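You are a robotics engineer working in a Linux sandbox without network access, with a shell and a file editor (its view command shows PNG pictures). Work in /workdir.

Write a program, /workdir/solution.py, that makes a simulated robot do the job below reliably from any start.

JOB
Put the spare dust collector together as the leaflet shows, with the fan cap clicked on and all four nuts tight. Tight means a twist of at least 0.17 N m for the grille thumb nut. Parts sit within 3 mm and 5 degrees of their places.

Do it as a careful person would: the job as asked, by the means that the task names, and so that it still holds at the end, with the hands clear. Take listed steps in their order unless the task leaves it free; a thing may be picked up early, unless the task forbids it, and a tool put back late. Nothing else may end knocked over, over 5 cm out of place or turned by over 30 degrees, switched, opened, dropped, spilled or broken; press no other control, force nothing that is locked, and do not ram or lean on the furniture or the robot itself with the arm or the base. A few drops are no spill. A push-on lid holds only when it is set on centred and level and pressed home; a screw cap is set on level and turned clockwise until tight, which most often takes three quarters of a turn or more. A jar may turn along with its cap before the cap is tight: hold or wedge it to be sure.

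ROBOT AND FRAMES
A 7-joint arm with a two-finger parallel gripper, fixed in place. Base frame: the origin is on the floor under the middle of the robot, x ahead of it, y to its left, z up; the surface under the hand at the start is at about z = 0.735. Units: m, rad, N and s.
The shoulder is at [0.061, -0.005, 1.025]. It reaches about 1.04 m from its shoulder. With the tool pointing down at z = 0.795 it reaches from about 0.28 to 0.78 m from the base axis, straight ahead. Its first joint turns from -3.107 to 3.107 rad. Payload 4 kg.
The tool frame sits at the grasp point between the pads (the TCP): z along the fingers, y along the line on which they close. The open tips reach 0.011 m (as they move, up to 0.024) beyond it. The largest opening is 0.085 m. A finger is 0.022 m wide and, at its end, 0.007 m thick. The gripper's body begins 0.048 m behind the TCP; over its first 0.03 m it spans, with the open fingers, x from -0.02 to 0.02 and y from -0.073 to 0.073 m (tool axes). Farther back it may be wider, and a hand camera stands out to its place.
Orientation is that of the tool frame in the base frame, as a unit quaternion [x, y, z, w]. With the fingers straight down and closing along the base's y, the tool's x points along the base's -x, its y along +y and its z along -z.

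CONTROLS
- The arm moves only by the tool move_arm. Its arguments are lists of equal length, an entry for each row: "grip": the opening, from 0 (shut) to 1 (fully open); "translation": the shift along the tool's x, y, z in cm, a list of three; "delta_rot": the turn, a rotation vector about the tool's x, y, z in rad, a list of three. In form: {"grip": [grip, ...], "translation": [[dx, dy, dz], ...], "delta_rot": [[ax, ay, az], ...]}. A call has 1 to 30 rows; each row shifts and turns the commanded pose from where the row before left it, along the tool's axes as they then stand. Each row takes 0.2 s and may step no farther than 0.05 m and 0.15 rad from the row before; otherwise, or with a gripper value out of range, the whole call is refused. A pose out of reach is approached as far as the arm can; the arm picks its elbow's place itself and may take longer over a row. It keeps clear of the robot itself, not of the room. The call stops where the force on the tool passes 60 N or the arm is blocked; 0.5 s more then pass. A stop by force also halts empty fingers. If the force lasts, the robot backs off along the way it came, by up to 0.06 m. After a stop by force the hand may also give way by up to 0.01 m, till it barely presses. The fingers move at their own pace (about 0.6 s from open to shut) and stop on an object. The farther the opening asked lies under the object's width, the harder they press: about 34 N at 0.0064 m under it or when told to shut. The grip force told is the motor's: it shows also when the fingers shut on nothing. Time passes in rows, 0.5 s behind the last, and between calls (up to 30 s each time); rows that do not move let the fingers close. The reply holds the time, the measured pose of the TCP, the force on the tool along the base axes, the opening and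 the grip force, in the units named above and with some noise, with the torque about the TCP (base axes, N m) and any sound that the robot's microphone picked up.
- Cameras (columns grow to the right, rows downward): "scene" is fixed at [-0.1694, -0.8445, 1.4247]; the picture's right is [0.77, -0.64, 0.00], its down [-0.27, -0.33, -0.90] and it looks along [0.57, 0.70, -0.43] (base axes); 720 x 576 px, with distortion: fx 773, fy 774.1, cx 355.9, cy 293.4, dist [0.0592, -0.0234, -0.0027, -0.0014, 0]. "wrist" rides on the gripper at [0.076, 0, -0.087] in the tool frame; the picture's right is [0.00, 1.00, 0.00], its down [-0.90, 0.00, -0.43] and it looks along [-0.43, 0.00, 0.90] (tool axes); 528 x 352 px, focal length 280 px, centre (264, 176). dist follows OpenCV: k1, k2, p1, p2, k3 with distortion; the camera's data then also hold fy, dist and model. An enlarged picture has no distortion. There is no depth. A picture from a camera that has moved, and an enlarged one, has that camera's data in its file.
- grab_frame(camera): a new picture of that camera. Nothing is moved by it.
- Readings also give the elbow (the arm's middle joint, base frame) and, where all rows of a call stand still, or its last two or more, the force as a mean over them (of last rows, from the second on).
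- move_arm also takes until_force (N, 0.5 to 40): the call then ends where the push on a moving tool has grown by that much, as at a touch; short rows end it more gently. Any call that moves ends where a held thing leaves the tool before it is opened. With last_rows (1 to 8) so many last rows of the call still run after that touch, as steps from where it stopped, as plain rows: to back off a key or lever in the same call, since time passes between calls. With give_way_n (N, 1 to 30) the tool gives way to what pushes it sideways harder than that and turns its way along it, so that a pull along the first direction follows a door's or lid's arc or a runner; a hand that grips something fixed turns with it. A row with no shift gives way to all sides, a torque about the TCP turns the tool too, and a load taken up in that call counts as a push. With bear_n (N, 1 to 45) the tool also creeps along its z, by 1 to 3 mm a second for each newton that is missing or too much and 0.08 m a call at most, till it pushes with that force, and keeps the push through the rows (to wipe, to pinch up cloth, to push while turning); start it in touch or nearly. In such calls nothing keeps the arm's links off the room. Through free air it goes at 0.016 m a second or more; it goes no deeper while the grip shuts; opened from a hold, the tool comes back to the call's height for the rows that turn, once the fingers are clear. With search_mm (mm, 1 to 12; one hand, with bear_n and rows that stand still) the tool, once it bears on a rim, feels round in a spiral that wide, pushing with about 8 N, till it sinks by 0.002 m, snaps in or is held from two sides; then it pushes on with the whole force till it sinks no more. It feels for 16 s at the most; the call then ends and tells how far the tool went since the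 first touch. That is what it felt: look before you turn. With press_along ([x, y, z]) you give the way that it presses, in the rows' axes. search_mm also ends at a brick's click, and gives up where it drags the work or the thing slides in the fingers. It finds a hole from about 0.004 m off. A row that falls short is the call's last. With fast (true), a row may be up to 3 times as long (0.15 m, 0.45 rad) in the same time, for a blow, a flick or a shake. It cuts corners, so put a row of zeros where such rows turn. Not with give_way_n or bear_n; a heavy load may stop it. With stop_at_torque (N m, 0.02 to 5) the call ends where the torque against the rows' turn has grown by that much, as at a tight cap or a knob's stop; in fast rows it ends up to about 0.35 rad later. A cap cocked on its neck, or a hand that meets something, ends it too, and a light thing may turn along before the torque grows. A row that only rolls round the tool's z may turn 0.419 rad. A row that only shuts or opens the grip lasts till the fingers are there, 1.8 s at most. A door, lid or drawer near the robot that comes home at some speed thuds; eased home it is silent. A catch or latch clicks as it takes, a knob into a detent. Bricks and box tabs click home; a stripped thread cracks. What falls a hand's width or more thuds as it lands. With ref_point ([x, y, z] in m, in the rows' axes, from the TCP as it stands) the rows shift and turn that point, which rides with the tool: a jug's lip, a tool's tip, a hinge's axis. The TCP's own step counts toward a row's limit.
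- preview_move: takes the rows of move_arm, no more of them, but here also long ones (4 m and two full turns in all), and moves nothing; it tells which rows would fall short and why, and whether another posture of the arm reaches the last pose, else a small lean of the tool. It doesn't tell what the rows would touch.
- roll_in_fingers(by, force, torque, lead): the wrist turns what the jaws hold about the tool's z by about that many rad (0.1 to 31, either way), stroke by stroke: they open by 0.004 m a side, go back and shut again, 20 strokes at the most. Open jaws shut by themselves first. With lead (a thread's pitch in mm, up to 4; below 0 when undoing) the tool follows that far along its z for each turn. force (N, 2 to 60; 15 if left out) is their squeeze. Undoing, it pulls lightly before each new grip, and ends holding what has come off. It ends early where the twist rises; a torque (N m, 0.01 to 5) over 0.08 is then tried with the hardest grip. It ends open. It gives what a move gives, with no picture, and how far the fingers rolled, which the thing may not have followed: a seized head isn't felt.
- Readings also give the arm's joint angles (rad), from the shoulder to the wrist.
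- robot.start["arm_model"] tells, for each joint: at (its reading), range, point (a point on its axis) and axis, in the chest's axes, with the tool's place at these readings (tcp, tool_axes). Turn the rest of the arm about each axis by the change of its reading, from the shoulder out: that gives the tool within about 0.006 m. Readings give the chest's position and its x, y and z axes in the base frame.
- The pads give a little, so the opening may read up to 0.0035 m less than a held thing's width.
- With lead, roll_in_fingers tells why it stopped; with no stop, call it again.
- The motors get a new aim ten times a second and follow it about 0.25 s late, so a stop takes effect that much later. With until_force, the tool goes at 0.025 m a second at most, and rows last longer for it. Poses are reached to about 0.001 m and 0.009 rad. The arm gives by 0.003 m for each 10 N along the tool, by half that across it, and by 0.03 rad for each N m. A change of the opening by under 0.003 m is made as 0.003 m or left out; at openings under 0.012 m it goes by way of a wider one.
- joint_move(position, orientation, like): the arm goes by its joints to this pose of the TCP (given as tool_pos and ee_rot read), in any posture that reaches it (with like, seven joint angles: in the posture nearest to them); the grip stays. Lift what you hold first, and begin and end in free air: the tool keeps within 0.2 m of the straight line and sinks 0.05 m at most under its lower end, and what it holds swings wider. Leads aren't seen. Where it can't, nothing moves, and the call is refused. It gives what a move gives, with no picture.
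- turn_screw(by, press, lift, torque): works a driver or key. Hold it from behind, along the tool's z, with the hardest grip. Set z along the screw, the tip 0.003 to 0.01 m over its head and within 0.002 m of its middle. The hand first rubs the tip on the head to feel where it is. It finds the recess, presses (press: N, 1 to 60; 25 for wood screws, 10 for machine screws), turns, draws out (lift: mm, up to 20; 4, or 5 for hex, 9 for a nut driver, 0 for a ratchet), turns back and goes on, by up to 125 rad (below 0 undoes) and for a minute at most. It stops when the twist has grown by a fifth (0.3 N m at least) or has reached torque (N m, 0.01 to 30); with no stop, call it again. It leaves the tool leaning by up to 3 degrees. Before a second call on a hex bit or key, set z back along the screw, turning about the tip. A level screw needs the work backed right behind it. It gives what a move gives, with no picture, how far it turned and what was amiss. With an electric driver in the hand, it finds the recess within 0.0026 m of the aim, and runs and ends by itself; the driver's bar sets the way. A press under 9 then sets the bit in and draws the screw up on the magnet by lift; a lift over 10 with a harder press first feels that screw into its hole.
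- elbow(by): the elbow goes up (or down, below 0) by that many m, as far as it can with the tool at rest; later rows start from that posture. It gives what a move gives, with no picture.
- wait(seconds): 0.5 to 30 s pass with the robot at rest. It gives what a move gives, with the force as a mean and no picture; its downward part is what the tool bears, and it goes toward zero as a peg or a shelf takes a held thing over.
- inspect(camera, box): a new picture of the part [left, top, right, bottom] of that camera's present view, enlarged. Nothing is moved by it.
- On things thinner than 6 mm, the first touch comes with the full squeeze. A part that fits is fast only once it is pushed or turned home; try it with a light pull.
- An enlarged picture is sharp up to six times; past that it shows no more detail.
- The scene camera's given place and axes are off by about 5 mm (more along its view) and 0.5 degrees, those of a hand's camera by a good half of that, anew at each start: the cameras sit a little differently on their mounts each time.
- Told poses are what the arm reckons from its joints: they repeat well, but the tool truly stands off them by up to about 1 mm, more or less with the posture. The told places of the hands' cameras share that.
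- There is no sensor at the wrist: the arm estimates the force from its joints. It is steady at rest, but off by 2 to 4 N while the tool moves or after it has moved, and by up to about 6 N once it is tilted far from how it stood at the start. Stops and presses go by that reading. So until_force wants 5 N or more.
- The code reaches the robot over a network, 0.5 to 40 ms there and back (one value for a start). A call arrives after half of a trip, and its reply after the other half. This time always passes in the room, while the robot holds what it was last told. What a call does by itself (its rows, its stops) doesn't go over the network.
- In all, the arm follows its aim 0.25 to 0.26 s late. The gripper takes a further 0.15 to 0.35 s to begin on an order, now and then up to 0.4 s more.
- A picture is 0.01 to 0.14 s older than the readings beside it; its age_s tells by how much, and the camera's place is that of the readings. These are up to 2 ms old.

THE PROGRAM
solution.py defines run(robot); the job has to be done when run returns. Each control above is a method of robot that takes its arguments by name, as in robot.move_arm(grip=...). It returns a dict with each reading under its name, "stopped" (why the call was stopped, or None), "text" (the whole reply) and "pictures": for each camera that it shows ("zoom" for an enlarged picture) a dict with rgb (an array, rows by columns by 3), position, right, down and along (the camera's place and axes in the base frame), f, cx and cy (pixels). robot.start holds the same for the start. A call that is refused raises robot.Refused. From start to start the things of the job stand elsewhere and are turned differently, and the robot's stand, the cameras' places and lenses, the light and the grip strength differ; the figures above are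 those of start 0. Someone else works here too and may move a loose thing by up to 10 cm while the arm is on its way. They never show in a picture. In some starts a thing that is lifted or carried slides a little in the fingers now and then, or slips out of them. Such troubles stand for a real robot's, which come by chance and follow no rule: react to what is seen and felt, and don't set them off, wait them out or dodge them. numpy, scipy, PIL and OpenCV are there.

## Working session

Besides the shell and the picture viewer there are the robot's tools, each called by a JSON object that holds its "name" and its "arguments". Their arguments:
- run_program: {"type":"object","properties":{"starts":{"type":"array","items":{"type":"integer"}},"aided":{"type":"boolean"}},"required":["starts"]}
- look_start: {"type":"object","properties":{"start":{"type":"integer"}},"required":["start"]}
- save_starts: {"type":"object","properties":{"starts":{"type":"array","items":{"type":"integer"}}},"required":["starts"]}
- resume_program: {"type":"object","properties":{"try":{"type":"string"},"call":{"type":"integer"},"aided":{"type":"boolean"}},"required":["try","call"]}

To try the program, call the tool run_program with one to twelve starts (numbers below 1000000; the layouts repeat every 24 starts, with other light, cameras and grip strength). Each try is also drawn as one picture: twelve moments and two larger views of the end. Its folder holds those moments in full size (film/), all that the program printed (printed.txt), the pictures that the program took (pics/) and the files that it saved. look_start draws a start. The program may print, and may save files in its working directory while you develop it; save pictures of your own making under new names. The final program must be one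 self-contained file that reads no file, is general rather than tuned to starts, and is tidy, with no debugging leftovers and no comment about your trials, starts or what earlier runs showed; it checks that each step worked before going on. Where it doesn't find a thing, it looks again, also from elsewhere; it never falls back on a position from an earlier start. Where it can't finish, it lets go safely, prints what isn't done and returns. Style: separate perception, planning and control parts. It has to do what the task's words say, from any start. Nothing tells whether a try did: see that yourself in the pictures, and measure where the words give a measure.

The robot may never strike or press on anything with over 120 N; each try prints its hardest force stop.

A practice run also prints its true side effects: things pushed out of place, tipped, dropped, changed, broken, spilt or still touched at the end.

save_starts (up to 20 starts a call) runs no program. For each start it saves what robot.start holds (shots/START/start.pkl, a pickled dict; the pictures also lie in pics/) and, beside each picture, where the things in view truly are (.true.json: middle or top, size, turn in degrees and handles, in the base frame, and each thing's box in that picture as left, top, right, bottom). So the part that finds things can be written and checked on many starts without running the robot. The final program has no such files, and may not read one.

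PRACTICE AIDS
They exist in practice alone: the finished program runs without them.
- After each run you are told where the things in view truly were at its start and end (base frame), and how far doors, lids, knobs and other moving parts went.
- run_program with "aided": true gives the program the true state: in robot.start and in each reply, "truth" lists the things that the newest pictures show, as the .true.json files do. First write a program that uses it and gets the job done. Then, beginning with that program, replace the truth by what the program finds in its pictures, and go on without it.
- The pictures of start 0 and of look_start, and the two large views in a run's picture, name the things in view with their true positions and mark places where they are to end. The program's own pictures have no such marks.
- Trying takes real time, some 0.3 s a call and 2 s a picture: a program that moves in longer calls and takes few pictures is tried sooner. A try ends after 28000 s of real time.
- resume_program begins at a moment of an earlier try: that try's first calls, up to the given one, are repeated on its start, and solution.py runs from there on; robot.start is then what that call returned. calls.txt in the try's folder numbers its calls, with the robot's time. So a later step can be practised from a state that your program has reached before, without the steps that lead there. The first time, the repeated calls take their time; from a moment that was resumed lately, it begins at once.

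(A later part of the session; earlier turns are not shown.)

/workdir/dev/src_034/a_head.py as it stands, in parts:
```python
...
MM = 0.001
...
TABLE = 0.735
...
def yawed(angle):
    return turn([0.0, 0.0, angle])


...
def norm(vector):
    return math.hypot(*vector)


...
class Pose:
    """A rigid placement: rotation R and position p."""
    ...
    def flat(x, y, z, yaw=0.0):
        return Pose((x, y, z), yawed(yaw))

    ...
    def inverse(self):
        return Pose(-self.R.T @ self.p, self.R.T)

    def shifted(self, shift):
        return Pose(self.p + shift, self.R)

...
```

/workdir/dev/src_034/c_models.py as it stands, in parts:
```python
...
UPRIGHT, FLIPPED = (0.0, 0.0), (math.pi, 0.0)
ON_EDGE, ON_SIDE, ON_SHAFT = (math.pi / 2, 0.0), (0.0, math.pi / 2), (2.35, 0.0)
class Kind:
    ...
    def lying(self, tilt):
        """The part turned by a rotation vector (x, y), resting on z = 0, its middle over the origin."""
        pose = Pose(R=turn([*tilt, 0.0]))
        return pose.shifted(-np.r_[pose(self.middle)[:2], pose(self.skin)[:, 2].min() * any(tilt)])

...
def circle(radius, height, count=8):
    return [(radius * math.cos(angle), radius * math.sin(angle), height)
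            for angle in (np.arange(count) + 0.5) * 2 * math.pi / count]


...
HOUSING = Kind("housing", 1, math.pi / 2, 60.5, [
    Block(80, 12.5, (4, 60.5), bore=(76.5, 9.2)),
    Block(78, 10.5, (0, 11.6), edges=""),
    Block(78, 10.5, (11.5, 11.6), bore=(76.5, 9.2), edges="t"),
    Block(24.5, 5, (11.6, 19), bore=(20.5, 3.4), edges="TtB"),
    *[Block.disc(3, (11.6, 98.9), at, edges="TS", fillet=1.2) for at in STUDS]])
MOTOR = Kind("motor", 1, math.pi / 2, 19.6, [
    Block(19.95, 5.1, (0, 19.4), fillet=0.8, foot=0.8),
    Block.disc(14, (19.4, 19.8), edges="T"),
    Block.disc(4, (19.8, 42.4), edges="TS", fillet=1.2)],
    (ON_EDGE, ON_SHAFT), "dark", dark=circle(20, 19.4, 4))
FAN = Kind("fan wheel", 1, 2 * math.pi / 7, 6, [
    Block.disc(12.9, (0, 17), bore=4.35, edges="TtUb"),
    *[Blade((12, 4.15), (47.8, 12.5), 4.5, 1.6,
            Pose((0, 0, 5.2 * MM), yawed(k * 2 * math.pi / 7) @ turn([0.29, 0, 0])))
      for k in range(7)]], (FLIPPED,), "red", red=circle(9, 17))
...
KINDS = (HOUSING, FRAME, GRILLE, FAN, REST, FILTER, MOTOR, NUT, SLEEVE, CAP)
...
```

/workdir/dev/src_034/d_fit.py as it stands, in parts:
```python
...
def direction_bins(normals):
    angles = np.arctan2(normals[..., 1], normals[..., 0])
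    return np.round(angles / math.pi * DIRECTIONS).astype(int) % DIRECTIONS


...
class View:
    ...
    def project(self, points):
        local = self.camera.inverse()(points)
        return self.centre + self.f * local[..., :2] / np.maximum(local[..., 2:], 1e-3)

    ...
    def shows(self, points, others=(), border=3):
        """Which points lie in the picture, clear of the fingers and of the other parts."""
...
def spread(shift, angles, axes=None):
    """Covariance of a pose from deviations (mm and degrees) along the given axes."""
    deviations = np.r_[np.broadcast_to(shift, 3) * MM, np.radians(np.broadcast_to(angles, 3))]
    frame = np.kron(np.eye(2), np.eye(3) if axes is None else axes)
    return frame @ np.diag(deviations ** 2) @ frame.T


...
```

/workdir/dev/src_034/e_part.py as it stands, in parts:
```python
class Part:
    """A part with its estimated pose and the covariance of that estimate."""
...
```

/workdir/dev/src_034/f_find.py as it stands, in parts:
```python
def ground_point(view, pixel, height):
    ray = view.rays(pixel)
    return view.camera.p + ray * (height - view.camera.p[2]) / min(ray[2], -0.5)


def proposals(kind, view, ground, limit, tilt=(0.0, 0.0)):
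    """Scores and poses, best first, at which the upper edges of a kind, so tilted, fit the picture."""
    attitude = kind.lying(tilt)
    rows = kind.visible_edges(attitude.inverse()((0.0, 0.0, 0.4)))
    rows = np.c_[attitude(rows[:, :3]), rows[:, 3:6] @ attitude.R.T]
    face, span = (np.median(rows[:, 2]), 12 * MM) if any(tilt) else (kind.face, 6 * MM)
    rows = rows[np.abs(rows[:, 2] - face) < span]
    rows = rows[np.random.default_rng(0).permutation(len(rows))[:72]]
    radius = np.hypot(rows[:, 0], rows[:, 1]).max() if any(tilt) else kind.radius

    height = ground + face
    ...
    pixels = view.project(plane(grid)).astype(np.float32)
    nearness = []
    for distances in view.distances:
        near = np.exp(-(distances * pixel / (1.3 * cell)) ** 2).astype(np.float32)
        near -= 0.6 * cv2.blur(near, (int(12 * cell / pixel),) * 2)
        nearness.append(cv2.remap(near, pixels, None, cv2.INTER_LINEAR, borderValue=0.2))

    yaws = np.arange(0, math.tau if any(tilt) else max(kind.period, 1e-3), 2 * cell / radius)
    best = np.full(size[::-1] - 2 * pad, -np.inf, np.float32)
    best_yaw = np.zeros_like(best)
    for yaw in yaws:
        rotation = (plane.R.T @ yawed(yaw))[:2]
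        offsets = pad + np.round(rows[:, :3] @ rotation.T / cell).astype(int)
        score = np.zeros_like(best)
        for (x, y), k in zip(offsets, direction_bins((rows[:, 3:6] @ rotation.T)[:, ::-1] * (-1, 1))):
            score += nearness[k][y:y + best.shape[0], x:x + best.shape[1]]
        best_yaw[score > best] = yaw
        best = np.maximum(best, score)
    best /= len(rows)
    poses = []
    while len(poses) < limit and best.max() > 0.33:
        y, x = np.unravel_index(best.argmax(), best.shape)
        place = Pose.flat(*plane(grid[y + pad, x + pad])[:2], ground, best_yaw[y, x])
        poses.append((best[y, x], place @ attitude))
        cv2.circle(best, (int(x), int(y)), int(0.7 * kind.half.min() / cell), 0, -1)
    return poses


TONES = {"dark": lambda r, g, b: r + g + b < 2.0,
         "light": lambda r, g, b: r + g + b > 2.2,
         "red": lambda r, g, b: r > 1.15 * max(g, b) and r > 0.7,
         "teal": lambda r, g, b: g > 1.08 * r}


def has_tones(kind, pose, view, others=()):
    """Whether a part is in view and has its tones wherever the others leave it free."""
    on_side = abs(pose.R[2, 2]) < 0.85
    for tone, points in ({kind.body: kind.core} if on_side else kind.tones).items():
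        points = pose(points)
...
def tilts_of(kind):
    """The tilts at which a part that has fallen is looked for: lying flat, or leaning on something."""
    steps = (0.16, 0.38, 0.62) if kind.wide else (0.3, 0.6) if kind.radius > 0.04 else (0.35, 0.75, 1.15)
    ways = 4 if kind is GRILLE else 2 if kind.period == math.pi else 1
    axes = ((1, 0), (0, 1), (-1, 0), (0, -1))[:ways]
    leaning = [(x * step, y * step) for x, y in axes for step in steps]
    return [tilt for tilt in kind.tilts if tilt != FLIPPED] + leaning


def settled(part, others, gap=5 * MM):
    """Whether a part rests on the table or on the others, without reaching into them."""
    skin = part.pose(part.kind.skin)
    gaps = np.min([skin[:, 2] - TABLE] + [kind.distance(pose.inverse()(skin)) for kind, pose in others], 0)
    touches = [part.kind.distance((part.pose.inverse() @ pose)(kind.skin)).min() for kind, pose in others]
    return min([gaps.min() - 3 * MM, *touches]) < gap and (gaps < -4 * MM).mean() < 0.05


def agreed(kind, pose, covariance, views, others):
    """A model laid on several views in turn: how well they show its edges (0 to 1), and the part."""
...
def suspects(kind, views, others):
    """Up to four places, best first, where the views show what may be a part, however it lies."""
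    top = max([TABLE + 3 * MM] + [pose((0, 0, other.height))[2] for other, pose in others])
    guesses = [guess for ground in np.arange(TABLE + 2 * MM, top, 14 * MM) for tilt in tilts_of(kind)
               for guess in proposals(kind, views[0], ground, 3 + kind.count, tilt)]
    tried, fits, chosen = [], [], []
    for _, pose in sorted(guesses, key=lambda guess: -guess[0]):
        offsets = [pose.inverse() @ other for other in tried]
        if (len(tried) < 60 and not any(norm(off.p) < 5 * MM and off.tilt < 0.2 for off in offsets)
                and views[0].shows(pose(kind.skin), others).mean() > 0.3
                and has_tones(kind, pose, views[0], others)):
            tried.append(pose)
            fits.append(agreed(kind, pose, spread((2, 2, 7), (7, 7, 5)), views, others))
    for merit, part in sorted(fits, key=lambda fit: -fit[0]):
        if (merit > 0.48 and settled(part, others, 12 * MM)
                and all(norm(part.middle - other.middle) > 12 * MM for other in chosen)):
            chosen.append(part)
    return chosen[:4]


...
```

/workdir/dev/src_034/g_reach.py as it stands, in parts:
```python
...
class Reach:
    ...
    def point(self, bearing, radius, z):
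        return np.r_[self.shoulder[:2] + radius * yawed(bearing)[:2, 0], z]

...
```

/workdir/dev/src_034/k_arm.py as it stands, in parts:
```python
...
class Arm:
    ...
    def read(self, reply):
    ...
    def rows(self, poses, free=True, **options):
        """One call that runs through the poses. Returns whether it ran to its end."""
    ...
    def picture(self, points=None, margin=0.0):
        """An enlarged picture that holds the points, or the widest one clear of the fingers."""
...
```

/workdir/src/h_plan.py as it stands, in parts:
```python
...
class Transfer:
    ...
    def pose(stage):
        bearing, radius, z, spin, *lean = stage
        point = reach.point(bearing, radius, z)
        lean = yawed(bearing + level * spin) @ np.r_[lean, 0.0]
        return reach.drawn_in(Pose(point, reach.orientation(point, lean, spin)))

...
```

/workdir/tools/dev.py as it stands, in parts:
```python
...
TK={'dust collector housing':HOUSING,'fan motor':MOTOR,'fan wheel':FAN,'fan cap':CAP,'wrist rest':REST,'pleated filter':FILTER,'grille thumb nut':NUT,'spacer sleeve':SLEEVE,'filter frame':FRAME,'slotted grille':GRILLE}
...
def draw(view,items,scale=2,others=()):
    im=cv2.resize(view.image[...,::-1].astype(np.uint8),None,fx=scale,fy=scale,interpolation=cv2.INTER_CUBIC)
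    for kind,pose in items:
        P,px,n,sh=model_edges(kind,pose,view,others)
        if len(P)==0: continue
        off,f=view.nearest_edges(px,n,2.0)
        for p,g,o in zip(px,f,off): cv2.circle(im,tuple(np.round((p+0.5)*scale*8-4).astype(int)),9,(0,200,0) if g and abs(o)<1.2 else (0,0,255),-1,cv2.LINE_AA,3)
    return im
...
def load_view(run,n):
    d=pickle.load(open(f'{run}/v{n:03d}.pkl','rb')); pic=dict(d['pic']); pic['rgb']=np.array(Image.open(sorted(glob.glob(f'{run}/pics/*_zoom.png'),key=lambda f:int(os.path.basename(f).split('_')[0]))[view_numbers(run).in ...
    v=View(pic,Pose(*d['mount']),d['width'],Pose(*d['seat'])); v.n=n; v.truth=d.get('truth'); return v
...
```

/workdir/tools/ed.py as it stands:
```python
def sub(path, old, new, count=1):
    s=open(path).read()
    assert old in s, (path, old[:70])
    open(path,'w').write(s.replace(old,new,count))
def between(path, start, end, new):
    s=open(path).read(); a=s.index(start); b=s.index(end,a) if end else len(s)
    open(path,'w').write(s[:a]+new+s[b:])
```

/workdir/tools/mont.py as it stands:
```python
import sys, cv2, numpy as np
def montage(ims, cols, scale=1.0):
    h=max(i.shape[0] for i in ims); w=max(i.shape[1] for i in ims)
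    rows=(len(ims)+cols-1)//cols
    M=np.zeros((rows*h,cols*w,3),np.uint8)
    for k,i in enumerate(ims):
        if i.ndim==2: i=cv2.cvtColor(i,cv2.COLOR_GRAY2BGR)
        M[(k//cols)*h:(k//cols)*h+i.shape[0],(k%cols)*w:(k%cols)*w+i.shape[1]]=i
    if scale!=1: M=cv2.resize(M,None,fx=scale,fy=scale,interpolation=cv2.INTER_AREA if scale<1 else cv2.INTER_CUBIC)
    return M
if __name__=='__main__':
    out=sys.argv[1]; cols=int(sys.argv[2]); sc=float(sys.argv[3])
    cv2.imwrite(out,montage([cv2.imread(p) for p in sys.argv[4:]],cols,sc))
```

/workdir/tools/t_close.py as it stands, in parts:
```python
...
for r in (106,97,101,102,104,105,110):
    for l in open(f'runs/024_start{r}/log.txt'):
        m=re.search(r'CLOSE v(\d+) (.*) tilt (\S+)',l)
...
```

View /workdir/view/top.png

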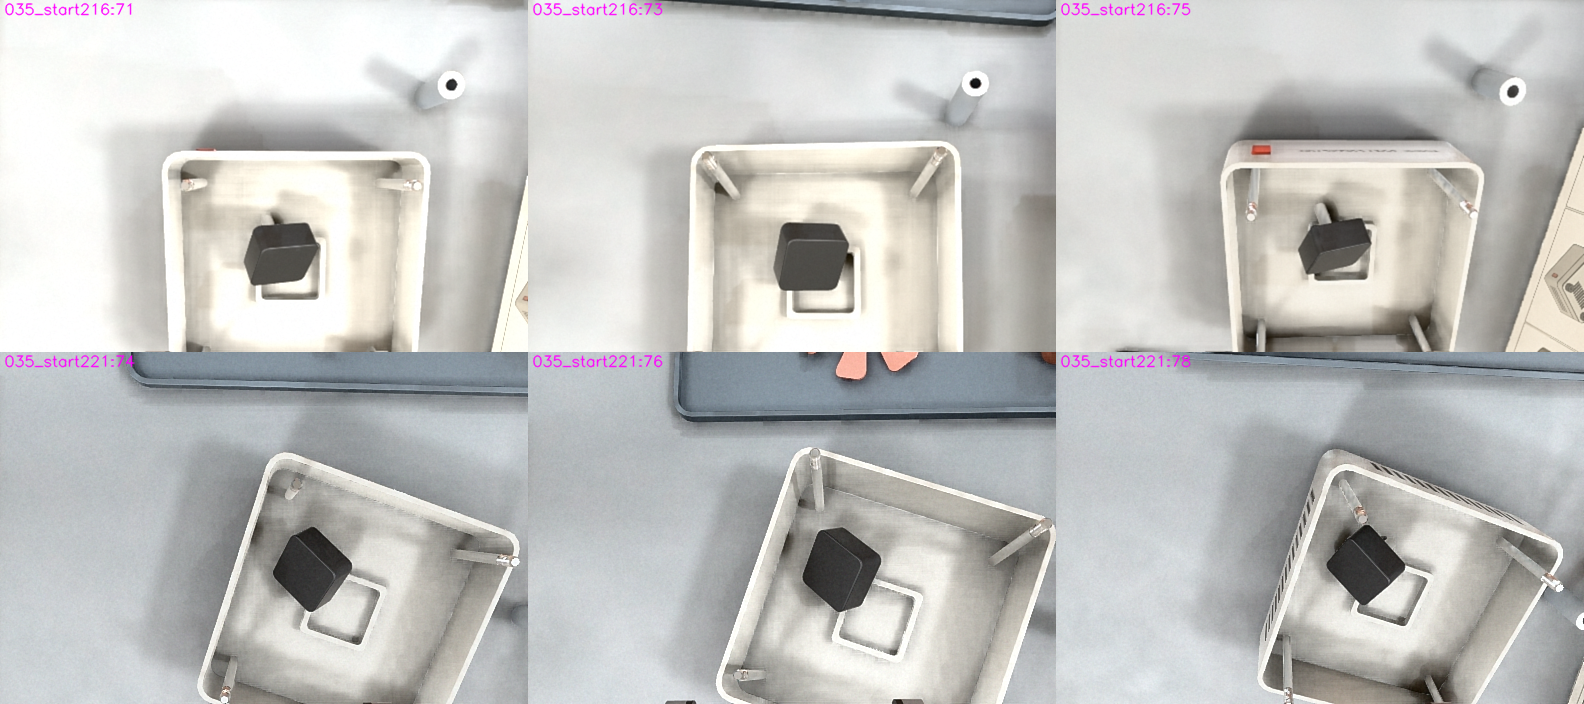

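```bash
cd /workdir && export OMP_NUM_THREADS=1 OPENBLAS_NUM_THREADS=1 && cat > tools/t_top.py <<'EOF'
exec(open('/workdir/tools/dev.py').read())
KN={k.name:k for k in KINDS}
ims=[]
for f in sys.argv[1:]:
    run=os.path.dirname(f); d=pickle.load(open(f,'rb')); kind=KN[d['kind']]
    views=[load_view(run,n) for n in d['views']]; others=[(KN[k],Pose(p,R)) for k,p,R in d['others']]
    t=[t for t in d['truth'] if TK.get(t['name']) is kind][0]; print(f,t)
    top = max([TABLE + 3 * MM] + [pose((0, 0, other.height))[2] for other, pose in others])
    guesses=[(s,p,g,tilt) for g in np.arange(TABLE + 2 * MM, top, 14 * MM) for tilt in tilts_of(kind) for s,p in proposals(kind, views[0], g, 3 + kind.count, tilt)]
    guesses.sort(key=lambda g:-g[0]); fits=[]
    for k,(s,p,g,tilt) in enumerate(guesses):
        dd=(p(kind.middle)-t['centre'])*1000
        if norm(dd[:2])<20:
            m,part=agreed(kind,p,spread((2,2,7),(7,7,5)),views,others); fits.append((m,part))
            print(k,'%.2f'%s,'g %.0f'%((g-TABLE)*1000),tilt,dd,'tones',has_tones(kind,p,views[0],others),'shows %.2f'%views[0].shows(p(kind.skin),others).mean(),'merit %.2f'%m,(part.middle-t['centre'])*1000,'t%.0f'%math.degrees(part.pose.tilt),settled(part,others,12*MM))
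    m,part=max(fits,key=lambda f:f[0])
    ims+=[draw(v,[(kind,part.pose)],2,others)[150:600,300:800] for v in views]
cv2.imwrite('view/top2.png',montage(ims,3,1.0))
EOF
python3 tools/t_top.py runs/035_start216/loc071.pkl runs/035_start221/loc074.pkl | cut -c1-200
```

```text
runs/035_start216/loc071.pkl {'name': 'fan motor', 'centre': [0.636, 0.195, 0.763], 'size': [0.04, 0.04, 0.043], 'yaw': 81.0, 'tilt': 133, 'foot_top_z': [0.728, 0.797]}
0 0.60 g 58 (2.35, 0.0) [  5.78 -11.78  47.71] tones True shows 1.00 merit 0.32 [  6.11 -11.03  46.92] t136 False
1 0.59 g 72 (2.35, 0.0) [-4.38 -2.46 61.71] tones True shows 1.00 merit 0.29 [-2.34 -2.64 65.65] t137 False
5 0.56 g 2 (2.35, 0.0) [-5.17 -7.84 -8.29] tones True shows 0.74 merit 0.35 [ -5.88 -12.01 -17.21] t130 False
6 0.56 g 86 (2.35, 0.0) [ 5.22 -5.45 75.71] tones True shows 1.00 merit 0.36 [ 7.59 -5.1  75.29] t130 False
7 0.55 g 72 (2.35, 0.0) [ 7.83 -7.49 61.71] tones True shows 1.00 merit 0.34 [  6.17 -10.74  51.49] t133 False
13 0.54 g 58 (2.35, 0.0) [ 6.72  6.51 47.71] tones True shows 1.00 merit 0.29 [ 7.62  3.18 50.78] t148 False
14 0.53 g 44 (2.35, 0.0) [  6.97 -15.66  33.71] tones True shows 1.00 merit 0.31 [  7.37 -12.51  43.04] t133 False
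15 0.53 g 86 (2.35, 0.0) [ 3.33  9.17 75.71] tones True shows 1.00 merit 0.29 [ 2.81  8.45 76.52] t137 False
29 0.47 g 2 (1.5707963267948966, 0.0) [ 8.94 -4.11 -6.05] tones True shows 0.77 merit 0.28 [ 6.88 -6.14 -5.63] t82 True
30 0.46 g 86 (1.15, 0.0) [ 3.47 15.77 84.87] tones True shows 1.00 merit 0.20 [ 3.65 15.93 82.7 ] t72 False
31 0.46 g 72 (1.5707963267948966, 0.0) [-16.37   1.92  63.95] tones True shows 1.00 merit 0.00 [-16.37   1.92  63.95] t90 False
34 0.45 g 16 (1.5707963267948966, 0.0) [ 7.62 -2.71  7.95] tones True shows 0.97 merit 0.20 [ 7.61 -4.97  0.13] t83 False
35 0.45 g 72 (1.5707963267948966, 0.0) [ 7.14 10.76 63.95] tones True shows 1.00 merit 0.27 [ 1.53  6.97 63.  ] t101 False
36 0.45 g 86 (0.75, 0.0) [-1.61 18.42 87.11] tones True shows 1.00 merit 0.20 [-2.1  20.   90.22] t46 False
41 0.44 g 44 (1.5707963267948966, 0.0) [ 7.29  4.74 35.95] tones True shows 1.00 merit 0.21 [ 7.36  3.97 32.38] t96 False
42 0.44 g 58 (1.5707963267948966, 0.0) [ 7.4   6.32 49.95] tones True shows 1.00 merit 0.28 [ 2.54  5.47 46.94] t98 False
43 0.44 g 72 (0.75, 0.0) [-3.8  15.67 73.11] tones True shows 1.00 merit 0.00 [-3.8  15.67 73.11] t43 False
52 0.43 g 86 (0.75, 0.0) [ 5.08 -7.48 87.11] tones True shows 1.00 merit 0.21 [ 6.63 -8.15 86.  ] t42 False
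72 0.41 g 58 (0.75, 0.0) [11.52  6.83 59.11] tones True shows 1.00 merit 0.00 [11.52  6.83 59.11] t43 False
75 0.41 g 72 (1.15, 0.0) [ 4.32 13.61 70.87] tones True shows 1.00 merit 0.00 [ 4.32 13.61 70.87] t66 False
84 0.40 g 86 (0.35, 0.0) [ 5.16  7.66 84.76] tones False shows 1.00 merit 0.00 [ 5.16  7.66 84.76] t20 False
98 0.39 g 86 (1.15, 0.0) [-10.52  10.71  84.87] tones True shows 1.00 merit 0.00 [-10.52  10.71  84.87] t66 False
101 0.39 g 58 (1.15, 0.0) [ 7.18  8.45 56.87] tones True shows 1.00 merit 0.00 [ 7.18  8.45 56.87] t66 False
102 0.39 g 2 (1.15, 0.0) [-14.81  -5.13   0.87] tones False shows 0.83 merit 0.00 [-14.81  -5.13   0.87] t66 False
106 0.38 g 44 (1.15, 0.0) [ 7.41 11.08 42.87] tones True shows 1.00 merit 0.27 [ 1.88 10.61 45.11] t73 False
115 0.38 g 58 (1.15, 0.0) [-10.83   9.37  56.87] tones False shows 1.00 merit 0.00 [-10.83   9.37  56.87] t66 True
121 0.37 g 72 (0.35, 0.0) [ 2.55 -6.9  70.76] tones False shows 1.00 merit 0.29 [ 3.81 -7.27 62.34] t17 False
123 0.37 g 86 (0.0, 0.0) [ 2.09 -1.97 79.2 ] tones True shows 1.00 merit 0.22 [ 2.75 -3.28 71.19] t7 False
125 0.36 g 44 (0.35, 0.0) [  1.77 -10.84  42.76] tones False shows 1.00 merit 0.24 [  2.6  -11.29  38.12] t23 False
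126 0.36 g 2 (0.75, 0.0) [16.14 -4.1   3.11] tones True shows 0.89 merit 0.23 [12.47 -5.98 -4.34] t56 False
129 0.36 g 58 (0.35, 0.0) [ 8.97 -7.99 56.76] tones True shows 1.00 merit 0.21 [ 7.5  -7.37 63.87] t20 False
139 0.35 g 30 (0.35, 0.0) [  2.14 -12.71  28.76] tones True shows 1.00 merit 0.23 [  2.65 -11.54  36.55] t23 False
142 0.34 g 72 (0.0, 0.0) [-2.26 13.4  65.2 ] tones True shows 1.00 merit 0.00 [-2.26 13.4  65.2 ] t0 False
143 0.33 g 72 (0.0, 0.0) [ 4.68 -0.   65.2 ] tones True shows 1.00 merit 0.22 [ 4.6  -1.52 58.29] t7 False
runs/035_start221/loc074.pkl {'name': 'fan motor', 'centre': [0.621, 0.143, 0.763], 'size': [0.04, 0.04, 0.043], 'yaw': -43.0, 'tilt': 134, 'foot_top_z': [0.728, 0.798]}
0 0.64 g 30 (2.35, 0.0) [-3.91 -6.11 19.71] tones True shows 1.00 merit 0.51 [-3.21 -7.63  3.38] t131 True
1 0.63 g 16 (2.35, 0.0) [-3.49 -6.72  5.71] tones True shows 1.00 merit 0.58 [-3.93 -7.36 -0.84] t148 True
2 0.60 g 16 (2.35, 0.0) [-15.23   4.46   5.71] tones True shows 1.00 merit 0.50 [-12.89   1.62   4.  ] t150 True
4 0.58 g 30 (2.35, 0.0) [-17.29   5.03  19.71] tones True shows 1.00 merit 0.48 [-13.11   1.6    4.39] t149 True
5 0.57 g 44 (2.35, 0.0) [-15.83  -4.15  33.71] tones True shows 1.00 merit 0.36 [-16.24  -6.53  25.84] t128 False
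9 0.57 g 2 (2.35, 0.0) [ 0.25 -8.88 -8.29] tones True shows 0.73 merit 0.53 [-3.3  -7.78 -1.32] t145 True
11 0.54 g 2 (2.35, 0.0) [-14.81   3.85  -8.29] tones True shows 0.77 merit 0.51 [-11.87   0.13  -0.96] t153 True
15 0.53 g 58 (2.35, 0.0) [-11.34  -3.42  47.71] tones True shows 1.00 merit 0.24 [-7.35 -4.66 40.23] t132 True
16 0.53 g 44 (2.35, 0.0) [-6.25  5.92 33.71] tones True shows 1.00 merit 0.27 [-4.49  6.12 35.7 ] t123 True
20 0.50 g 58 (2.35, 0.0) [ -6.1  -16.4   47.71] tones False shows 1.00 merit 0.23 [ -6.32 -19.46  41.35] t132 False
32 0.47 g 72 (2.35, 0.0) [-11.76  -2.81  61.71] tones True shows 1.00 merit 0.22 [-7.97 -5.91 62.16] t113 False
34 0.45 g 44 (1.5707963267948966, 0.0) [ 4.02 13.82 35.95] tones True shows 1.00 merit 0.00 [ 4.02 13.82 35.95] t90 False
40 0.45 g 86 (0.35, 0.0) [  3.96 -16.47  84.76] tones True shows 1.00 merit 0.22 [  7.92 -16.77  83.13] t28 False
45 0.43 g 30 (1.5707963267948966, 0.0) [ 6.34 12.42 21.95] tones True shows 1.00 merit 0.24 [ 6.58 12.06 28.14] t89 False
46 0.43 g 58 (1.5707963267948966, 0.0) [ 0.27 15.18 49.95] tones True shows 1.00 merit 0.23 [ 2.07 14.8  51.22] t86 False
50 0.43 g 30 (1.5707963267948966, 0.0) [-6.49  7.79 21.95] tones True shows 1.00 merit 0.34 [-4.6   7.03 34.14] t91 False
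61 0.41 g 16 (1.5707963267948966, 0.0) [-4.17  6.39  7.95] tones True shows 0.98 merit 0.00 [-4.17  6.39  7.95] t90 True
69 0.39 g 2 (1.15, 0.0) [-1.96 10.83  0.87] tones True shows 0.84 merit 0.00 [-1.96 10.83  0.87] t66 True
70 0.39 g 16 (0.35, 0.0) [-4.73 -5.88 14.76] tones True shows 0.99 merit 0.28 [-4.85 -3.66 19.69] t18 True
72 0.39 g 86 (1.15, 0.0) [-5.27 10.78 84.87] tones True shows 1.00 merit 0.20 [-10.23  14.83  87.64] t68 True
75 0.38 g 2 (0.35, 0.0) [-7.9  -7.76  0.76] tones True shows 0.88 merit 0.24 [-6.89 -8.83  6.16] t22 True
78 0.38 g 58 (0.75, 0.0) [ -1.13 -18.2   59.11] tones False shows 1.00 merit 0.20 [ -1.62 -16.4   66.36] t39 False
83 0.38 g 30 (0.35, 0.0) [-7.7  -2.62 28.76] tones True shows 1.00 merit 0.31 [-5.52 -4.01 21.41] t18 True
88 0.37 g 16 (1.15, 0.0) [-3.87 11.33 14.87] tones True shows 1.00 merit 0.00 [-3.87 11.33 14.87] t66 True
93 0.37 g 44 (0.0, 0.0) [-10.31  -1.22  37.2 ] tones True shows 1.00 merit 0.32 [-8.21 -2.07 27.84] t4 False
96 0.37 g 44 (0.35, 0.0) [-12.05  -5.5   42.76] tones True shows 1.00 merit 0.19 [-12.4   -5.74  39.31] t23 False
98 0.37 g 16 (0.75, 0.0) [-3.18 -7.02 17.11] tones True shows 1.00 merit 0.31 [-2.38 -7.43 19.67] t34 True
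99 0.37 g 30 (0.75, 0.0) [-15.65   6.63  31.11] tones True shows 1.00 merit 0.35 [-12.41   3.5   15.38] t42 True
101 0.37 g 58 (0.35, 0.0) [-18.03  -3.85  56.76] tones True shows 1.00 merit 0.00 [-18.03  -3.85  56.76] t20 True
106 0.36 g 86 (0.0, 0.0) [  4.39 -16.33  79.2 ] tones True shows 1.00 merit 0.21 [  3.72 -15.2   82.32] t11 False
107 0.36 g 72 (0.75, 0.0) [-2.03 -2.6  73.11] tones True shows 1.00 merit 0.00 [-2.03 -2.6  73.11] t43 False
117 0.36 g 44 (0.35, 0.0) [-0.42 17.66 42.76] tones True shows 1.00 merit 0.00 [-0.42 17.66 42.76] t20 True
126 0.36 g 86 (0.75, 0.0) [ -7.29 -12.01  87.11] tones False shows 1.00 merit 0.23 [ -5.33 -13.61  76.07] t49 False
129 0.35 g 30 (0.0, 0.0) [-9.05 -2.05 23.2 ] tones True shows 1.00 merit 0.31 [-5.71 -3.02 19.17] t11 True
```

```bash
cd /workdir && ls runs | awk -F_ '{print $1}' | sort | uniq -c | tail -16 | tr '\n' ';'; echo; for r in runs/023_* runs/030_* runs/031_* runs/033_*; do [ -f $r/log.txt ] && grep -H -E "SETBACK|left the tool" $r/log.txt | grep -E "install|left the" | sed 's#runs/##; s#/log.txt##; s/ r[0-9]* / /' | cut -c1-130; done; df -h /workdir | tail -1
```

```text
      8 017;      6 018;      1 019;      1 020;      1 021;      1 022;     12 023;      8 024;      1 025;      8 029;     12 030;     12 031;     10 032;     12 033;     12 034;      8 035;
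023_start103:#76 t124    TEXT heard: thud / stopped in row 6: the held thing left the tool; the commanded pose is now the measured
023_start103:#177 t253 fit SETBACK the spacer sleeve has left the fingers
023_start103:#178 t254    TEXT stopped in row 1: the held thing left the tool; the commanded pose is now the measured one F [ 0.1 
023_start105:#615 t1115 fetch SETBACK the wrist rest has left the fingers
023_start105:#615 t1115 fit SETBACK the wrist rest has left the fingers
023_start106:#284 t360 fit SETBACK the fan cap has left the fingers
023_start106:#407 t602    TEXT heard: thud / stopped in row 7: the held thing left the tool; the commanded pose is now the measure
023_start107:#83 t128    TEXT stopped in row 6: the held thing left the tool; the commanded pose is now the measured one F [-0.4  
023_start107:#103 t159 fit SETBACK the fan wheel has left the fingers
023_start107:#123 t188 fit SETBACK the fan wheel has left the fingers
023_start98:#251 t359    TEXT heard: thud / stopped in row 22: the held thing left the tool; the commanded pose is now the measure
023_start98:#266 t393    TEXT stopped in row 3: the held thing left the tool; the commanded pose is now the measured one F [-1.2  
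023_start98:#267 t393 fit SETBACK the filter frame has left the fingers
023_start98:#697 t1242    TEXT stopped in row 3: the held thing left the tool; the commanded pose is now the measured one F [-0.7 
023_start98:#698 t1242 fetch SETBACK the wrist rest has left the fingers
023_start98:#698 t1242 fit SETBACK the wrist rest has left the fingers
023_start99:#210 t298    TEXT stopped in row 4: the held thing left the tool; the commanded pose is now the measured one F [ 1.1  
023_start99:#297 t433    TEXT heard: thud / stopped in row 9: the held thing left the tool; the commanded pose is now the measured
023_start99:#330 t482 fit SETBACK the grille has left the fingers
023_start99:#744 t1323    TEXT heard: thud / stopped in row 8: the held thing left the tool; the commanded pose is now the measure
030_start200:#342 t486 install SETBACK the thumb nut is not between the fingers
030_start201:#164 t219    TEXT stopped in row 15: the held thing left the tool; the commanded pose is now the measured one F [ 0.1
030_start201:#164 t219 install SETBACK the arm was stopped on its way
030_start201:#285 t470 install SETBACK the spacer sleeve does not go into its seat
030_start201:#342 t583 install SETBACK the spacer sleeve does not go into its seat
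030_start201:#399 t698 install SETBACK the spacer sleeve does not go into its seat
030_start201:#456 t826 install SETBACK the spacer sleeve does not go into its seat
030_start201:#513 t942 install SETBACK the spacer sleeve does not go into its seat
030_start201:#571 t1068 install SETBACK the spacer sleeve does not go into its seat
030_start201:#628 t1194 install SETBACK the spacer sleeve does not go into its seat
030_start202:#98 t149 install SETBACK the fingers do not close on the fan cap
030_start202:#230 t339 install SETBACK the fingers met something beside the filter frame
030_start203:#216 t294    TEXT stopped in row 3: the held thing left the tool; the commanded pose is now the measured one F [-0.3 
030_start203:#217 t294 install SETBACK the filter frame has left the fingers
030_start204:#119 t173    TEXT stopped in row 3: the held thing left the tool; the commanded pose is now the measured one F [-1.9 
030_start204:#119 t173 install SETBACK the fan wheel was stopped on its way
030_start204:#217 t305    TEXT stopped in row 3: the held thing left the tool; the commanded pose is now the measured one F [-2.  
030_start204:#218 t305 install SETBACK the spacer sleeve has left the fingers
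030_start204:#343 t485 install SETBACK the filter frame is not where it was
030_start204:#410 t600    TEXT stopped in row 19: the held thing left the tool; the commanded pose is now the measured one F [-0.6
030_start204:#410 t600 install SETBACK the arm was stopped on its way
030_start204:#804 t1407    TEXT stopped in row 3: the held thing left the tool; the commanded pose is now the measured one F [ 0.8
030_start204:#805 t1407 fetch SETBACK the wrist rest has left the fingers
030_start204:#805 t1407 install SETBACK the wrist rest has left the fingers
030_start206:#77 t110    TEXT stopped in row 3: the held thing left the tool; the commanded pose is now the measured one F [ 1.5  
030_start206:#78 t110 install SETBACK the fan wheel has left the fingers
030_start210:#71 t112    TEXT heard: thud / stopped in row 18: the held thing left the tool; the commanded pose is now the measure
030_start210:#71 t112 install SETBACK the arm was stopped on its way
030_start210:#627 t1109    TEXT stopped in row 3: the held thing left the tool; the commanded pose is now the measured one F [ 1.2
030_start210:#628 t1109 install SETBACK the wrist rest has left the fingers
030_start212:#247 t328 install SETBACK the arm finds no way to its working posture
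030_start220:#376 t598 install SETBACK the thumb nut is not between the fingers
031_start312:#665 t1233    TEXT stopped in row 9: the held thing left the tool; the commanded pose is now the measured one F [2.1 
031_start312:#665 t1233 install SETBACK the arm was stopped on its way
031_start313:#60 t94    TEXT stopped in row 5: the held thing left the tool; the commanded pose is now the measured one F [-1.6  1
031_start313:#60 t94 install SETBACK the arm was stopped on its way
031_start313:#224 t313    TEXT stopped in row 5: the held thing left the tool; the commanded pose is now the measured one F [-0.6 
031_start313:#224 t313 install SETBACK the arm was stopped on its way
031_start315:#639 t1121    TEXT stopped in row 15: the held thing left the tool; the commanded pose is now the measured one F [-1.
031_start315:#639 t1121 install SETBACK the arm was stopped on its way
031_start316:#530 t920 install SETBACK the thumb nut is not between the fingers
031_start318:#96 t140 install SETBACK the fan cap is not between the fingers
031_start321:#217 t302    TEXT stopped in row 6: the held thing left the tool; the commanded pose is now the measured one F [0.3 1
031_start321:#217 t302 install SETBACK the arm was stopped on its way
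031_start321:#246 t343    TEXT stopped in row 4: the held thing left the tool; the commanded pose is now the measured one F [0.9 0
031_start321:#246 t343 install SETBACK the filter frame was stopped on its way
031_start323:#83 t121    TEXT stopped in row 3: the held thing left the tool; the commanded pose is now the measured one F [ 0.2  
031_start323:#84 t121 install SETBACK the fan wheel has left the fingers
031_start329:#95 t129 install SETBACK the fan cap is not between the fingers
031_start331:#393 t624 install SETBACK the thumb nut is not between the fingers
033_start344:#440 t717 install SETBACK the thumb nut is not between the fingers
033_start348:#635 t1151 install SETBACK the wrist rest is not where it was
033_start349:#62 t98    TEXT stopped in row 5: the held thing left the tool; the commanded pose is now the measured one F [-1.9  0
033_start349:#62 t98 install SETBACK the arm was stopped on its way
033_start350:#693 t1289 install SETBACK a nut does not get tight
033_start350:#866 t1653 install SETBACK a nut does not get tight
033_start352:#194 t267 install SETBACK the filter frame is not where it was
033_start352:#304 t440 install SETBACK the thumb nut is not between the fingers
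033_start354:#71 t110    TEXT stopped in row 6: the held thing left the tool; the commanded pose is now the measured one F [-0.3  
033_start354:#71 t110 install SETBACK the arm was stopped on its way
033_start356:#110 t154    TEXT stopped in row 3: the held thing left the tool; the commanded pose is now the measured one F [ 0.4 
033_start356:#111 t154 install SETBACK the fan wheel has left the fingers
033_start358:#633 t1084 install SETBACK the wrist rest is not between the fingers
033_start359:#80 t117    TEXT stopped in row 5: the held thing left the tool; the commanded pose is now the measured one F [ 1.5 -
033_start359:#80 t117 install SETBACK the arm was stopped on its way
033_start359:#296 t415 install SETBACK the thumb nut is not between the fingers
/dev/vda        252G  5.4G   76G   7% /
```

```bash
cd /workdir && cp -r src dev/src_035 && ls runs/*/loc*.pkl | awk -F/ '{print substr($2,1,3)}' | sort | uniq -c; cat > tools/t_sus.py <<'EOF'
# recall of suspects() on saved views; usage: t_sus.py [patch.py] files/dirs
exec(open('/workdir/tools/dev.py').read())
cv2.setNumThreads(1)
KN={k.name:k for k in KINDS}
args=sys.argv[1:]
if args[0].endswith('.py'): exec(open(args.pop(0)).read())
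def case(f):
    run=os.path.dirname(f); d=pickle.load(open(f,'rb')); kind=KN[d['kind']]
    if not d['truth'] or not os.path.isdir(run+'/pics') or kind.wide: return None
    try: views=[load_view(run,n) for n in d['views']]
    except Exception: return None
    others=[(KN[k],Pose(p,R)) for k,p,R in d['others']]
    ref=ground_point(views[0],views[0].size/2,TABLE)
    c=[t for t in d['truth'] if TK.get(t['name']) is kind and all(norm(np.array(t['centre'])-o(k.middle))>0.012 for k,o in others if k is kind) and views[0].shows(np.array([t['centre']]))[0]]
    if not c: return None
    t=min(c,key=lambda t:norm(np.array(t['centre'])-ref))
    t0=time.time(); ps=suspects(kind,views,others); dt=time.time()-t0
    def terr(p):
        a=math.degrees(p.pose.tilt); return min(abs(a-t['tilt']),abs(180-a-t['tilt']) if kind is not MOTOR else 999)
    ok=[k for k,p in enumerate(ps) if norm(p.middle-t['centre'])<(0.008 if kind is FAN else 0.005) and terr(p)<10]
    inh=any(k is HOUSING and np.abs(o.inverse()(t['centre'])[:2]).max()<0.08 for k,o in others)
    return bool(ok),f'{run[5:]} {d["views"][0]} {kind.name[-6:]} {"IN" if inh else ""} tilt {t["tilt"]} z {t["centre"][2]*1000-735:.0f} {dt:.0f}s n {len(ps)} rank {ok[:1]}'+('' if ok else ' <<< '+' '.join(f'{np.round((p.middle-t["centre"])*1000).astype(int)}t{math.degrees(p.pose.tilt):.0f}' for p in ps[:2])),dt,inh
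if __name__=='__main__':
    from multiprocessing import Pool
    fs=[f for a in args for f in (sorted(glob.glob(a+'/loc*.pkl')) if os.path.isdir(a) else [a])]
    with Pool(2) as P: rs=[r for r in P.imap(case,fs) if r]
    for ok,s,dt,inh in rs:
        if not ok or 'rank [0]' not in s or os.environ.get('ALL'): print(s)
    print(sum(r[0] for r in rs),'/',len(rs),'mean %.1fs max %.1fs'%(np.mean([r[2] for r in rs]),max(r[2] for r in rs)))
EOF
export OMP_NUM_THREADS=1 OPENBLAS_NUM_THREADS=1; ALL=1 timeout 550 python3 tools/t_sus.py runs/035_*
```

```text
     32 023
     45 024
     73 029
     26 030
     10 031
     21 032
     10 033
     41 035
035_start216 71 motor IN tilt 133 z 28 8s n 0 rank [] <<< 
035_start217 72 motor IN tilt 0 z 33 10s n 1 rank [0]
035_start217 135  wheel IN tilt 126 z 48 3s n 1 rank [0]
035_start217 151  wheel IN tilt 126 z 48 3s n 1 rank [0]
035_start217 165  wheel IN tilt 126 z 48 3s n 1 rank [0]
035_start217 179  wheel IN tilt 126 z 48 2s n 1 rank [0]
035_start217 193  wheel IN tilt 126 z 48 3s n 1 rank [0]
035_start217 207  wheel IN tilt 126 z 48 2s n 1 rank [0]
035_start217 221  wheel IN tilt 126 z 48 3s n 1 rank [0]
035_start218 136 motor IN tilt 72 z 36 11s n 1 rank [0]
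035_start218 153 motor IN tilt 72 z 36 12s n 2 rank [0]
035_start218 179 motor  tilt 0 z 22 4s n 2 rank [0]
035_start218 217  wheel  tilt 0 z 12 6s n 1 rank [0]
035_start218 248  wheel IN tilt 44 z 48 3s n 1 rank [0]
035_start218 274  wheel  tilt 0 z 8 1s n 1 rank [0]
035_start218 324 sleeve  tilt 90 z 8 9s n 1 rank [0]
035_start218 351 sleeve  tilt 90 z 8 5s n 2 rank [0]
035_start218 377 sleeve  tilt 0 z 25 5s n 1 rank [0]
035_start219 72 motor IN tilt 90 z 31 8s n 1 rank [0]
035_start219 98 motor  tilt 0 z 22 9s n 1 rank [0]
035_start219 149  wheel IN tilt 47 z 49 3s n 1 rank [0]
035_start219 175  wheel  tilt 0 z 8 1s n 1 rank [0]
035_start219 197  wheel  tilt 0 z 8 1s n 1 rank [0]
035_start219 294 sleeve  tilt 180 z 25 6s n 2 rank [0]
035_start221 74 motor IN tilt 134 z 28 11s n 2 rank [] <<< [-4 -7 -1]t148 [-13   2   4]t150
035_start222 72 motor IN tilt 0 z 41 10s n 2 rank [0]
035_start222 124  wheel IN tilt 23 z 35 5s n 1 rank [0]
035_start222 153  wheel  tilt 0 z 8 1s n 1 rank [0]
035_start222 202 sleeve  tilt 90 z 8 9s n 2 rank [0]
035_start222 230 sleeve  tilt 0 z 25 8s n 1 rank [0]
035_start223 72 motor IN tilt 0 z 33 10s n 1 rank [0]
035_start223 135  wheel  tilt 47 z 38 4s n 1 rank [0]
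035_start223 161  wheel  tilt 0 z 8 1s n 1 rank [0]
035_start223 210 sleeve  tilt 0 z 25 10s n 1 rank [0]
035_start227 78 motor IN tilt 90 z 31 12s n 2 rank [0]
035_start227 107 motor  tilt 0 z 22 2s n 1 rank [0]
035_start227 158  wheel IN tilt 28 z 52 6s n 1 rank [0]
035_start227 183  wheel  tilt 0 z 8 1s n 1 rank [0]
035_start227 233 sleeve  tilt 90 z 8 9s n 2 rank [0]
37 / 39 mean 5.7s max 12.1s
```

```bash
cd /workdir && export OMP_NUM_THREADS=1 OPENBLAS_NUM_THREADS=1 && python3 - <<'EOF'
exec(open('tools/ed.py').read())
sub('src/f_find.py','''    best = np.full(size[::-1] - 2 * pad, -np.inf, np.float32)
    best_yaw = np.zeros_like(best)
    for yaw in yaws:
        rotation = (plane.R.T @ yawed(yaw))[:2]
        offsets = pad + np.round(rows[:, :3] @ rotation.T / cell).astype(int)
        score = np.zeros_like(best)
        for (x, y), k in zip(offsets, direction_bins((rows[:, 3:6] @ rotation.T)[:, ::-1] * (-1, 1))):
            score += nearness[k][y:y + best.shape[0], x:x + best.shape[1]]
        best_yaw[score > best] = yaw
        best = np.maximum(best, score)
    best /= len(rows)
    poses = []
    while len(poses) < limit and best.max() > 0.33:
        y, x = np.unravel_index(best.argmax(), best.shape)
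        place = Pose.flat(*plane(grid[y + pad, x + pad])[:2], ground, best_yaw[y, x])
        poses.append((best[y, x], place @ attitude))
        cv2.circle(best, (int(x), int(y)), int(0.7 * kind.half.min() / cell), 0, -1)
    return poses
''','''    poses = []
    for sector in np.array_split(yaws, sectors if any(tilt) else 1):
        best, best_yaw = np.zeros((2, *(size[::-1] - 2 * pad)), np.float32)
        for yaw in sector:
            rotation = (plane.R.T @ yawed(yaw))[:2]
            offsets = pad + np.round(rows[:, :3] @ rotation.T / cell).astype(int)
            score = np.zeros_like(best)
            for (x, y), k in zip(offsets, direction_bins((rows[:, 3:6] @ rotation.T)[:, ::-1] * (-1, 1))):
                score += nearness[k][y:y + best.shape[0], x:x + best.shape[1]]
            best_yaw[score > best] = yaw
            best = np.maximum(best, score)
        for _ in range(limit):
            y, x = np.unravel_index(best.argmax(), best.shape)
            if best[y, x] > 0.33 * len(rows):
                place = Pose.flat(*plane(grid[y + pad, x + pad])[:2], ground, best_yaw[y, x])
                poses.append((best[y, x] / len(rows), place @ attitude))
                cv2.circle(best, (int(x), int(y)), int(0.7 * kind.half.min() / cell), 0, -1)
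    return poses
''')
sub('src/f_find.py','''def proposals(kind, view, ground, limit, tilt=(0.0, 0.0)):
    """Scores and poses, best first, at which the upper edges of a kind, so tilted, fit the picture."""
''','''def proposals(kind, view, ground, limit, tilt=UPRIGHT, sectors=1):
    """Scores and poses at which the upper edges of a kind, so tilted, fit the picture best.

    A tilted part gets up to `limit` poses for each of so many sectors in which it may point.
    """
''')
sub('src/f_find.py','''proposals(kind, views[0], ground, 3 + kind.count, tilt)]''','''proposals(kind, views[0], ground, 3 + kind.count, tilt, 6 if kind is MOTOR else 1)]''')
sub('src/f_find.py','''                and has_tones(kind, pose, views[0], others)):
            tried''','''                and has_tones(kind, pose, views[0], others)
                and settled(Part(kind, pose, None), others, 14 * MM)):
            tried''')
EOF
timeout 550 python3 tools/t_sus.py runs/035_*
```

```text
035_start216 71 motor IN tilt 133 z 28 11s n 0 rank [] <<< 
035_start221 74 motor IN tilt 134 z 28 13s n 2 rank [] <<< [-4 -7 -1]t148 [-13   2   4]t150
37 / 39 mean 6.6s max 14.6s
```

```bash
cd /workdir && export OMP_NUM_THREADS=1 OPENBLAS_NUM_THREADS=1 && cat > tools/t_top.py <<'EOF'
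exec(open('/workdir/tools/dev.py').read())
KN={k.name:k for k in KINDS}
ims=[]
for f in sys.argv[1:]:
    run=os.path.dirname(f); d=pickle.load(open(f,'rb')); kind=KN[d['kind']]
    views=[load_view(run,n) for n in d['views']]; others=[(KN[k],Pose(p,R)) for k,p,R in d['others']]
    t=[t for t in d['truth'] if TK.get(t['name']) is kind][0]; print(f,t)
    fits=[]
    for yaw in np.arange(0,6.28,0.2):
        p=Pose(R=yawed(yaw))@kind.lying(ON_SHAFT); p=p.shifted(np.array(t['centre'])-p(kind.middle))
        m,part=agreed(kind,p,spread((2,2,7),(7,7,5)),views,others); fits.append((m,part,yaw))
    fits.sort(key=lambda f:-f[0])
    for m,part,yaw in fits[:4]: print('%.1f merit %.2f'%(yaw,m),(part.middle-t['centre'])*1000,'t%.0f'%math.degrees(part.pose.tilt),part.pose.R[2],'low %.1f'%(part.pose(kind.skin)[:,2].min()*1000-735),settled(part,others,12*MM))
    m,part,_=fits[0]
    for v in views:
        c=(v.project(part.middle)*3).astype(int); ims.append(draw(v,[(kind,part.pose)],3,others)[c[1]-170:c[1]+170,c[0]-200:c[0]+200])
cv2.imwrite('view/top2.png',montage(ims,3,1.0))
EOF
python3 tools/t_top.py runs/035_start216/loc071.pkl runs/035_start221/loc074.pkl | cut -c1-200
```

```text
runs/035_start216/loc071.pkl {'name': 'fan motor', 'centre': [0.636, 0.195, 0.763], 'size': [0.04, 0.04, 0.043], 'yaw': 81.0, 'tilt': 133, 'foot_top_z': [0.728, 0.797]}
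3.2 merit 0.91 [-0.02  0.33 -1.2 ] t133 [ 0.35  0.64 -0.68] low 9.4 True
3.8 merit 0.91 [-0.06  0.33 -1.2 ] t133 [ 0.34  0.65 -0.68] low 9.4 True
3.6 merit 0.91 [-0.03  0.33 -1.18] t133 [ 0.35  0.64 -0.68] low 9.5 True
4.6 merit 0.56 [-0.83  0.12 -3.45] t137 [-0.5   0.46 -0.73] low 6.3 True
runs/035_start221/loc074.pkl {'name': 'fan motor', 'centre': [0.621, 0.143, 0.763], 'size': [0.04, 0.04, 0.043], 'yaw': -43.0, 'tilt': 134, 'foot_top_z': [0.728, 0.798]}
0.4 merit 0.61 [-4.24 -7.04 -0.99] t152 [-0.05  0.47 -0.88] low 6.4 True
0.6 merit 0.59 [-3.98 -7.2  -0.92] t149 [-0.04  0.51 -0.86] low 6.8 True
1.4 merit 0.57 [ 1.1  -1.91 -1.53] t138 [ 0.41  0.54 -0.74] low 8.2 True
2.6 merit 0.57 [-0.89  1.21 -0.61] t136 [-0.2   0.66 -0.72] low 9.3 True
```

View /workdir/view/top2.png

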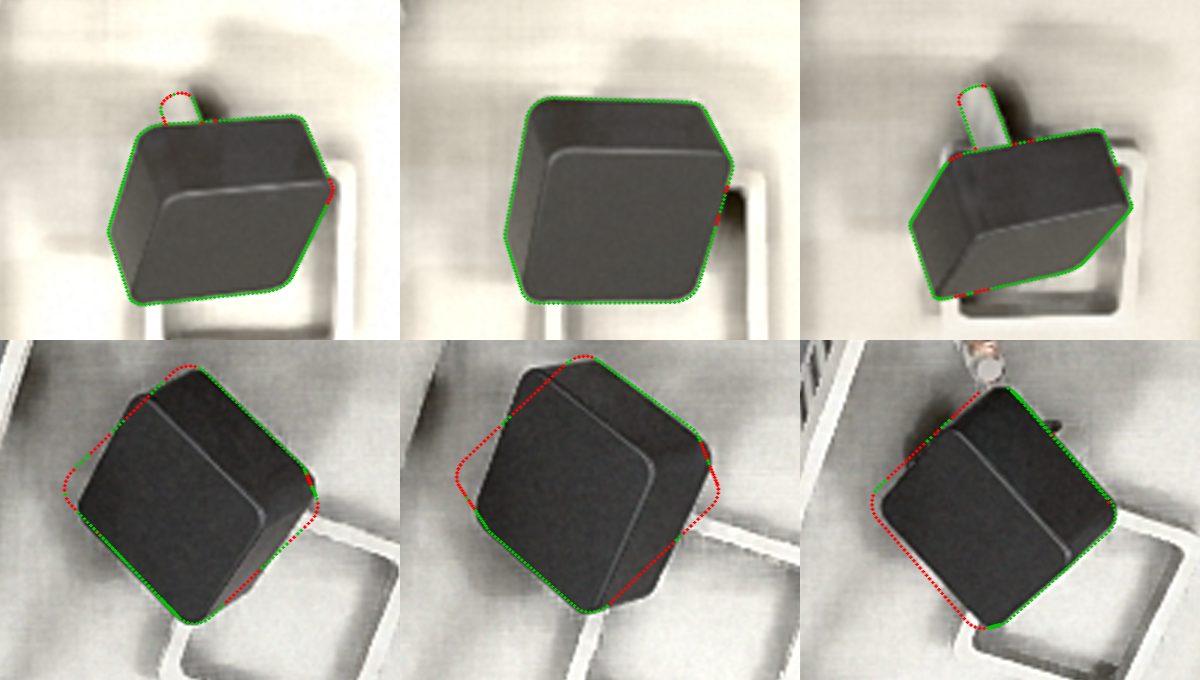

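```bash
cd /workdir && export OMP_NUM_THREADS=1 OPENBLAS_NUM_THREADS=1 && cp dev/src_035/f_find.py src/f_find.py && python3 - <<'EOF'
exec(open('tools/ed.py').read())
sub('src/f_find.py','''    leaning = [(x * step, y * step) for x, y in axes for step in steps]
''','''    leaning = [(x * step, y * step) for x, y in axes for step in steps]
    if kind is MOTOR:
        leaning += [tuple(step * yawed(roll)[:2, 0]) for roll in (-0.5, 0.5) for step in (0.6, 1.2, 1.8, 2.35)]
''')
sub('src/f_find.py','''                and has_tones(kind, pose, views[0], others)):
            tried''','''                and has_tones(kind, pose, views[0], others)
                and settled(Part(kind, pose, None), others, 14 * MM)):
            tried''')
EOF
timeout 570 python3 tools/t_sus.py runs/035_*
```

```text
39 / 39 mean 6.2s max 14.4s
```

```bash
cd /workdir && export OMP_NUM_THREADS=1 OPENBLAS_NUM_THREADS=1 && timeout 570 python3 tools/t_sus.py runs/029_* runs/030_* 2>&1 | tail -20
```

```text
029_start101 87  wheel  tilt 180 z 8 3s n 1 rank [] <<< [ 0 -1  8]t1
029_start101 104  wheel  tilt 180 z 8 2s n 1 rank [] <<< [ 0 -2  8]t0
029_start101 173 sleeve  tilt 180 z 25 10s n 0 rank [] <<< 
74 / 77 mean 6.0s max 14.3s
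```

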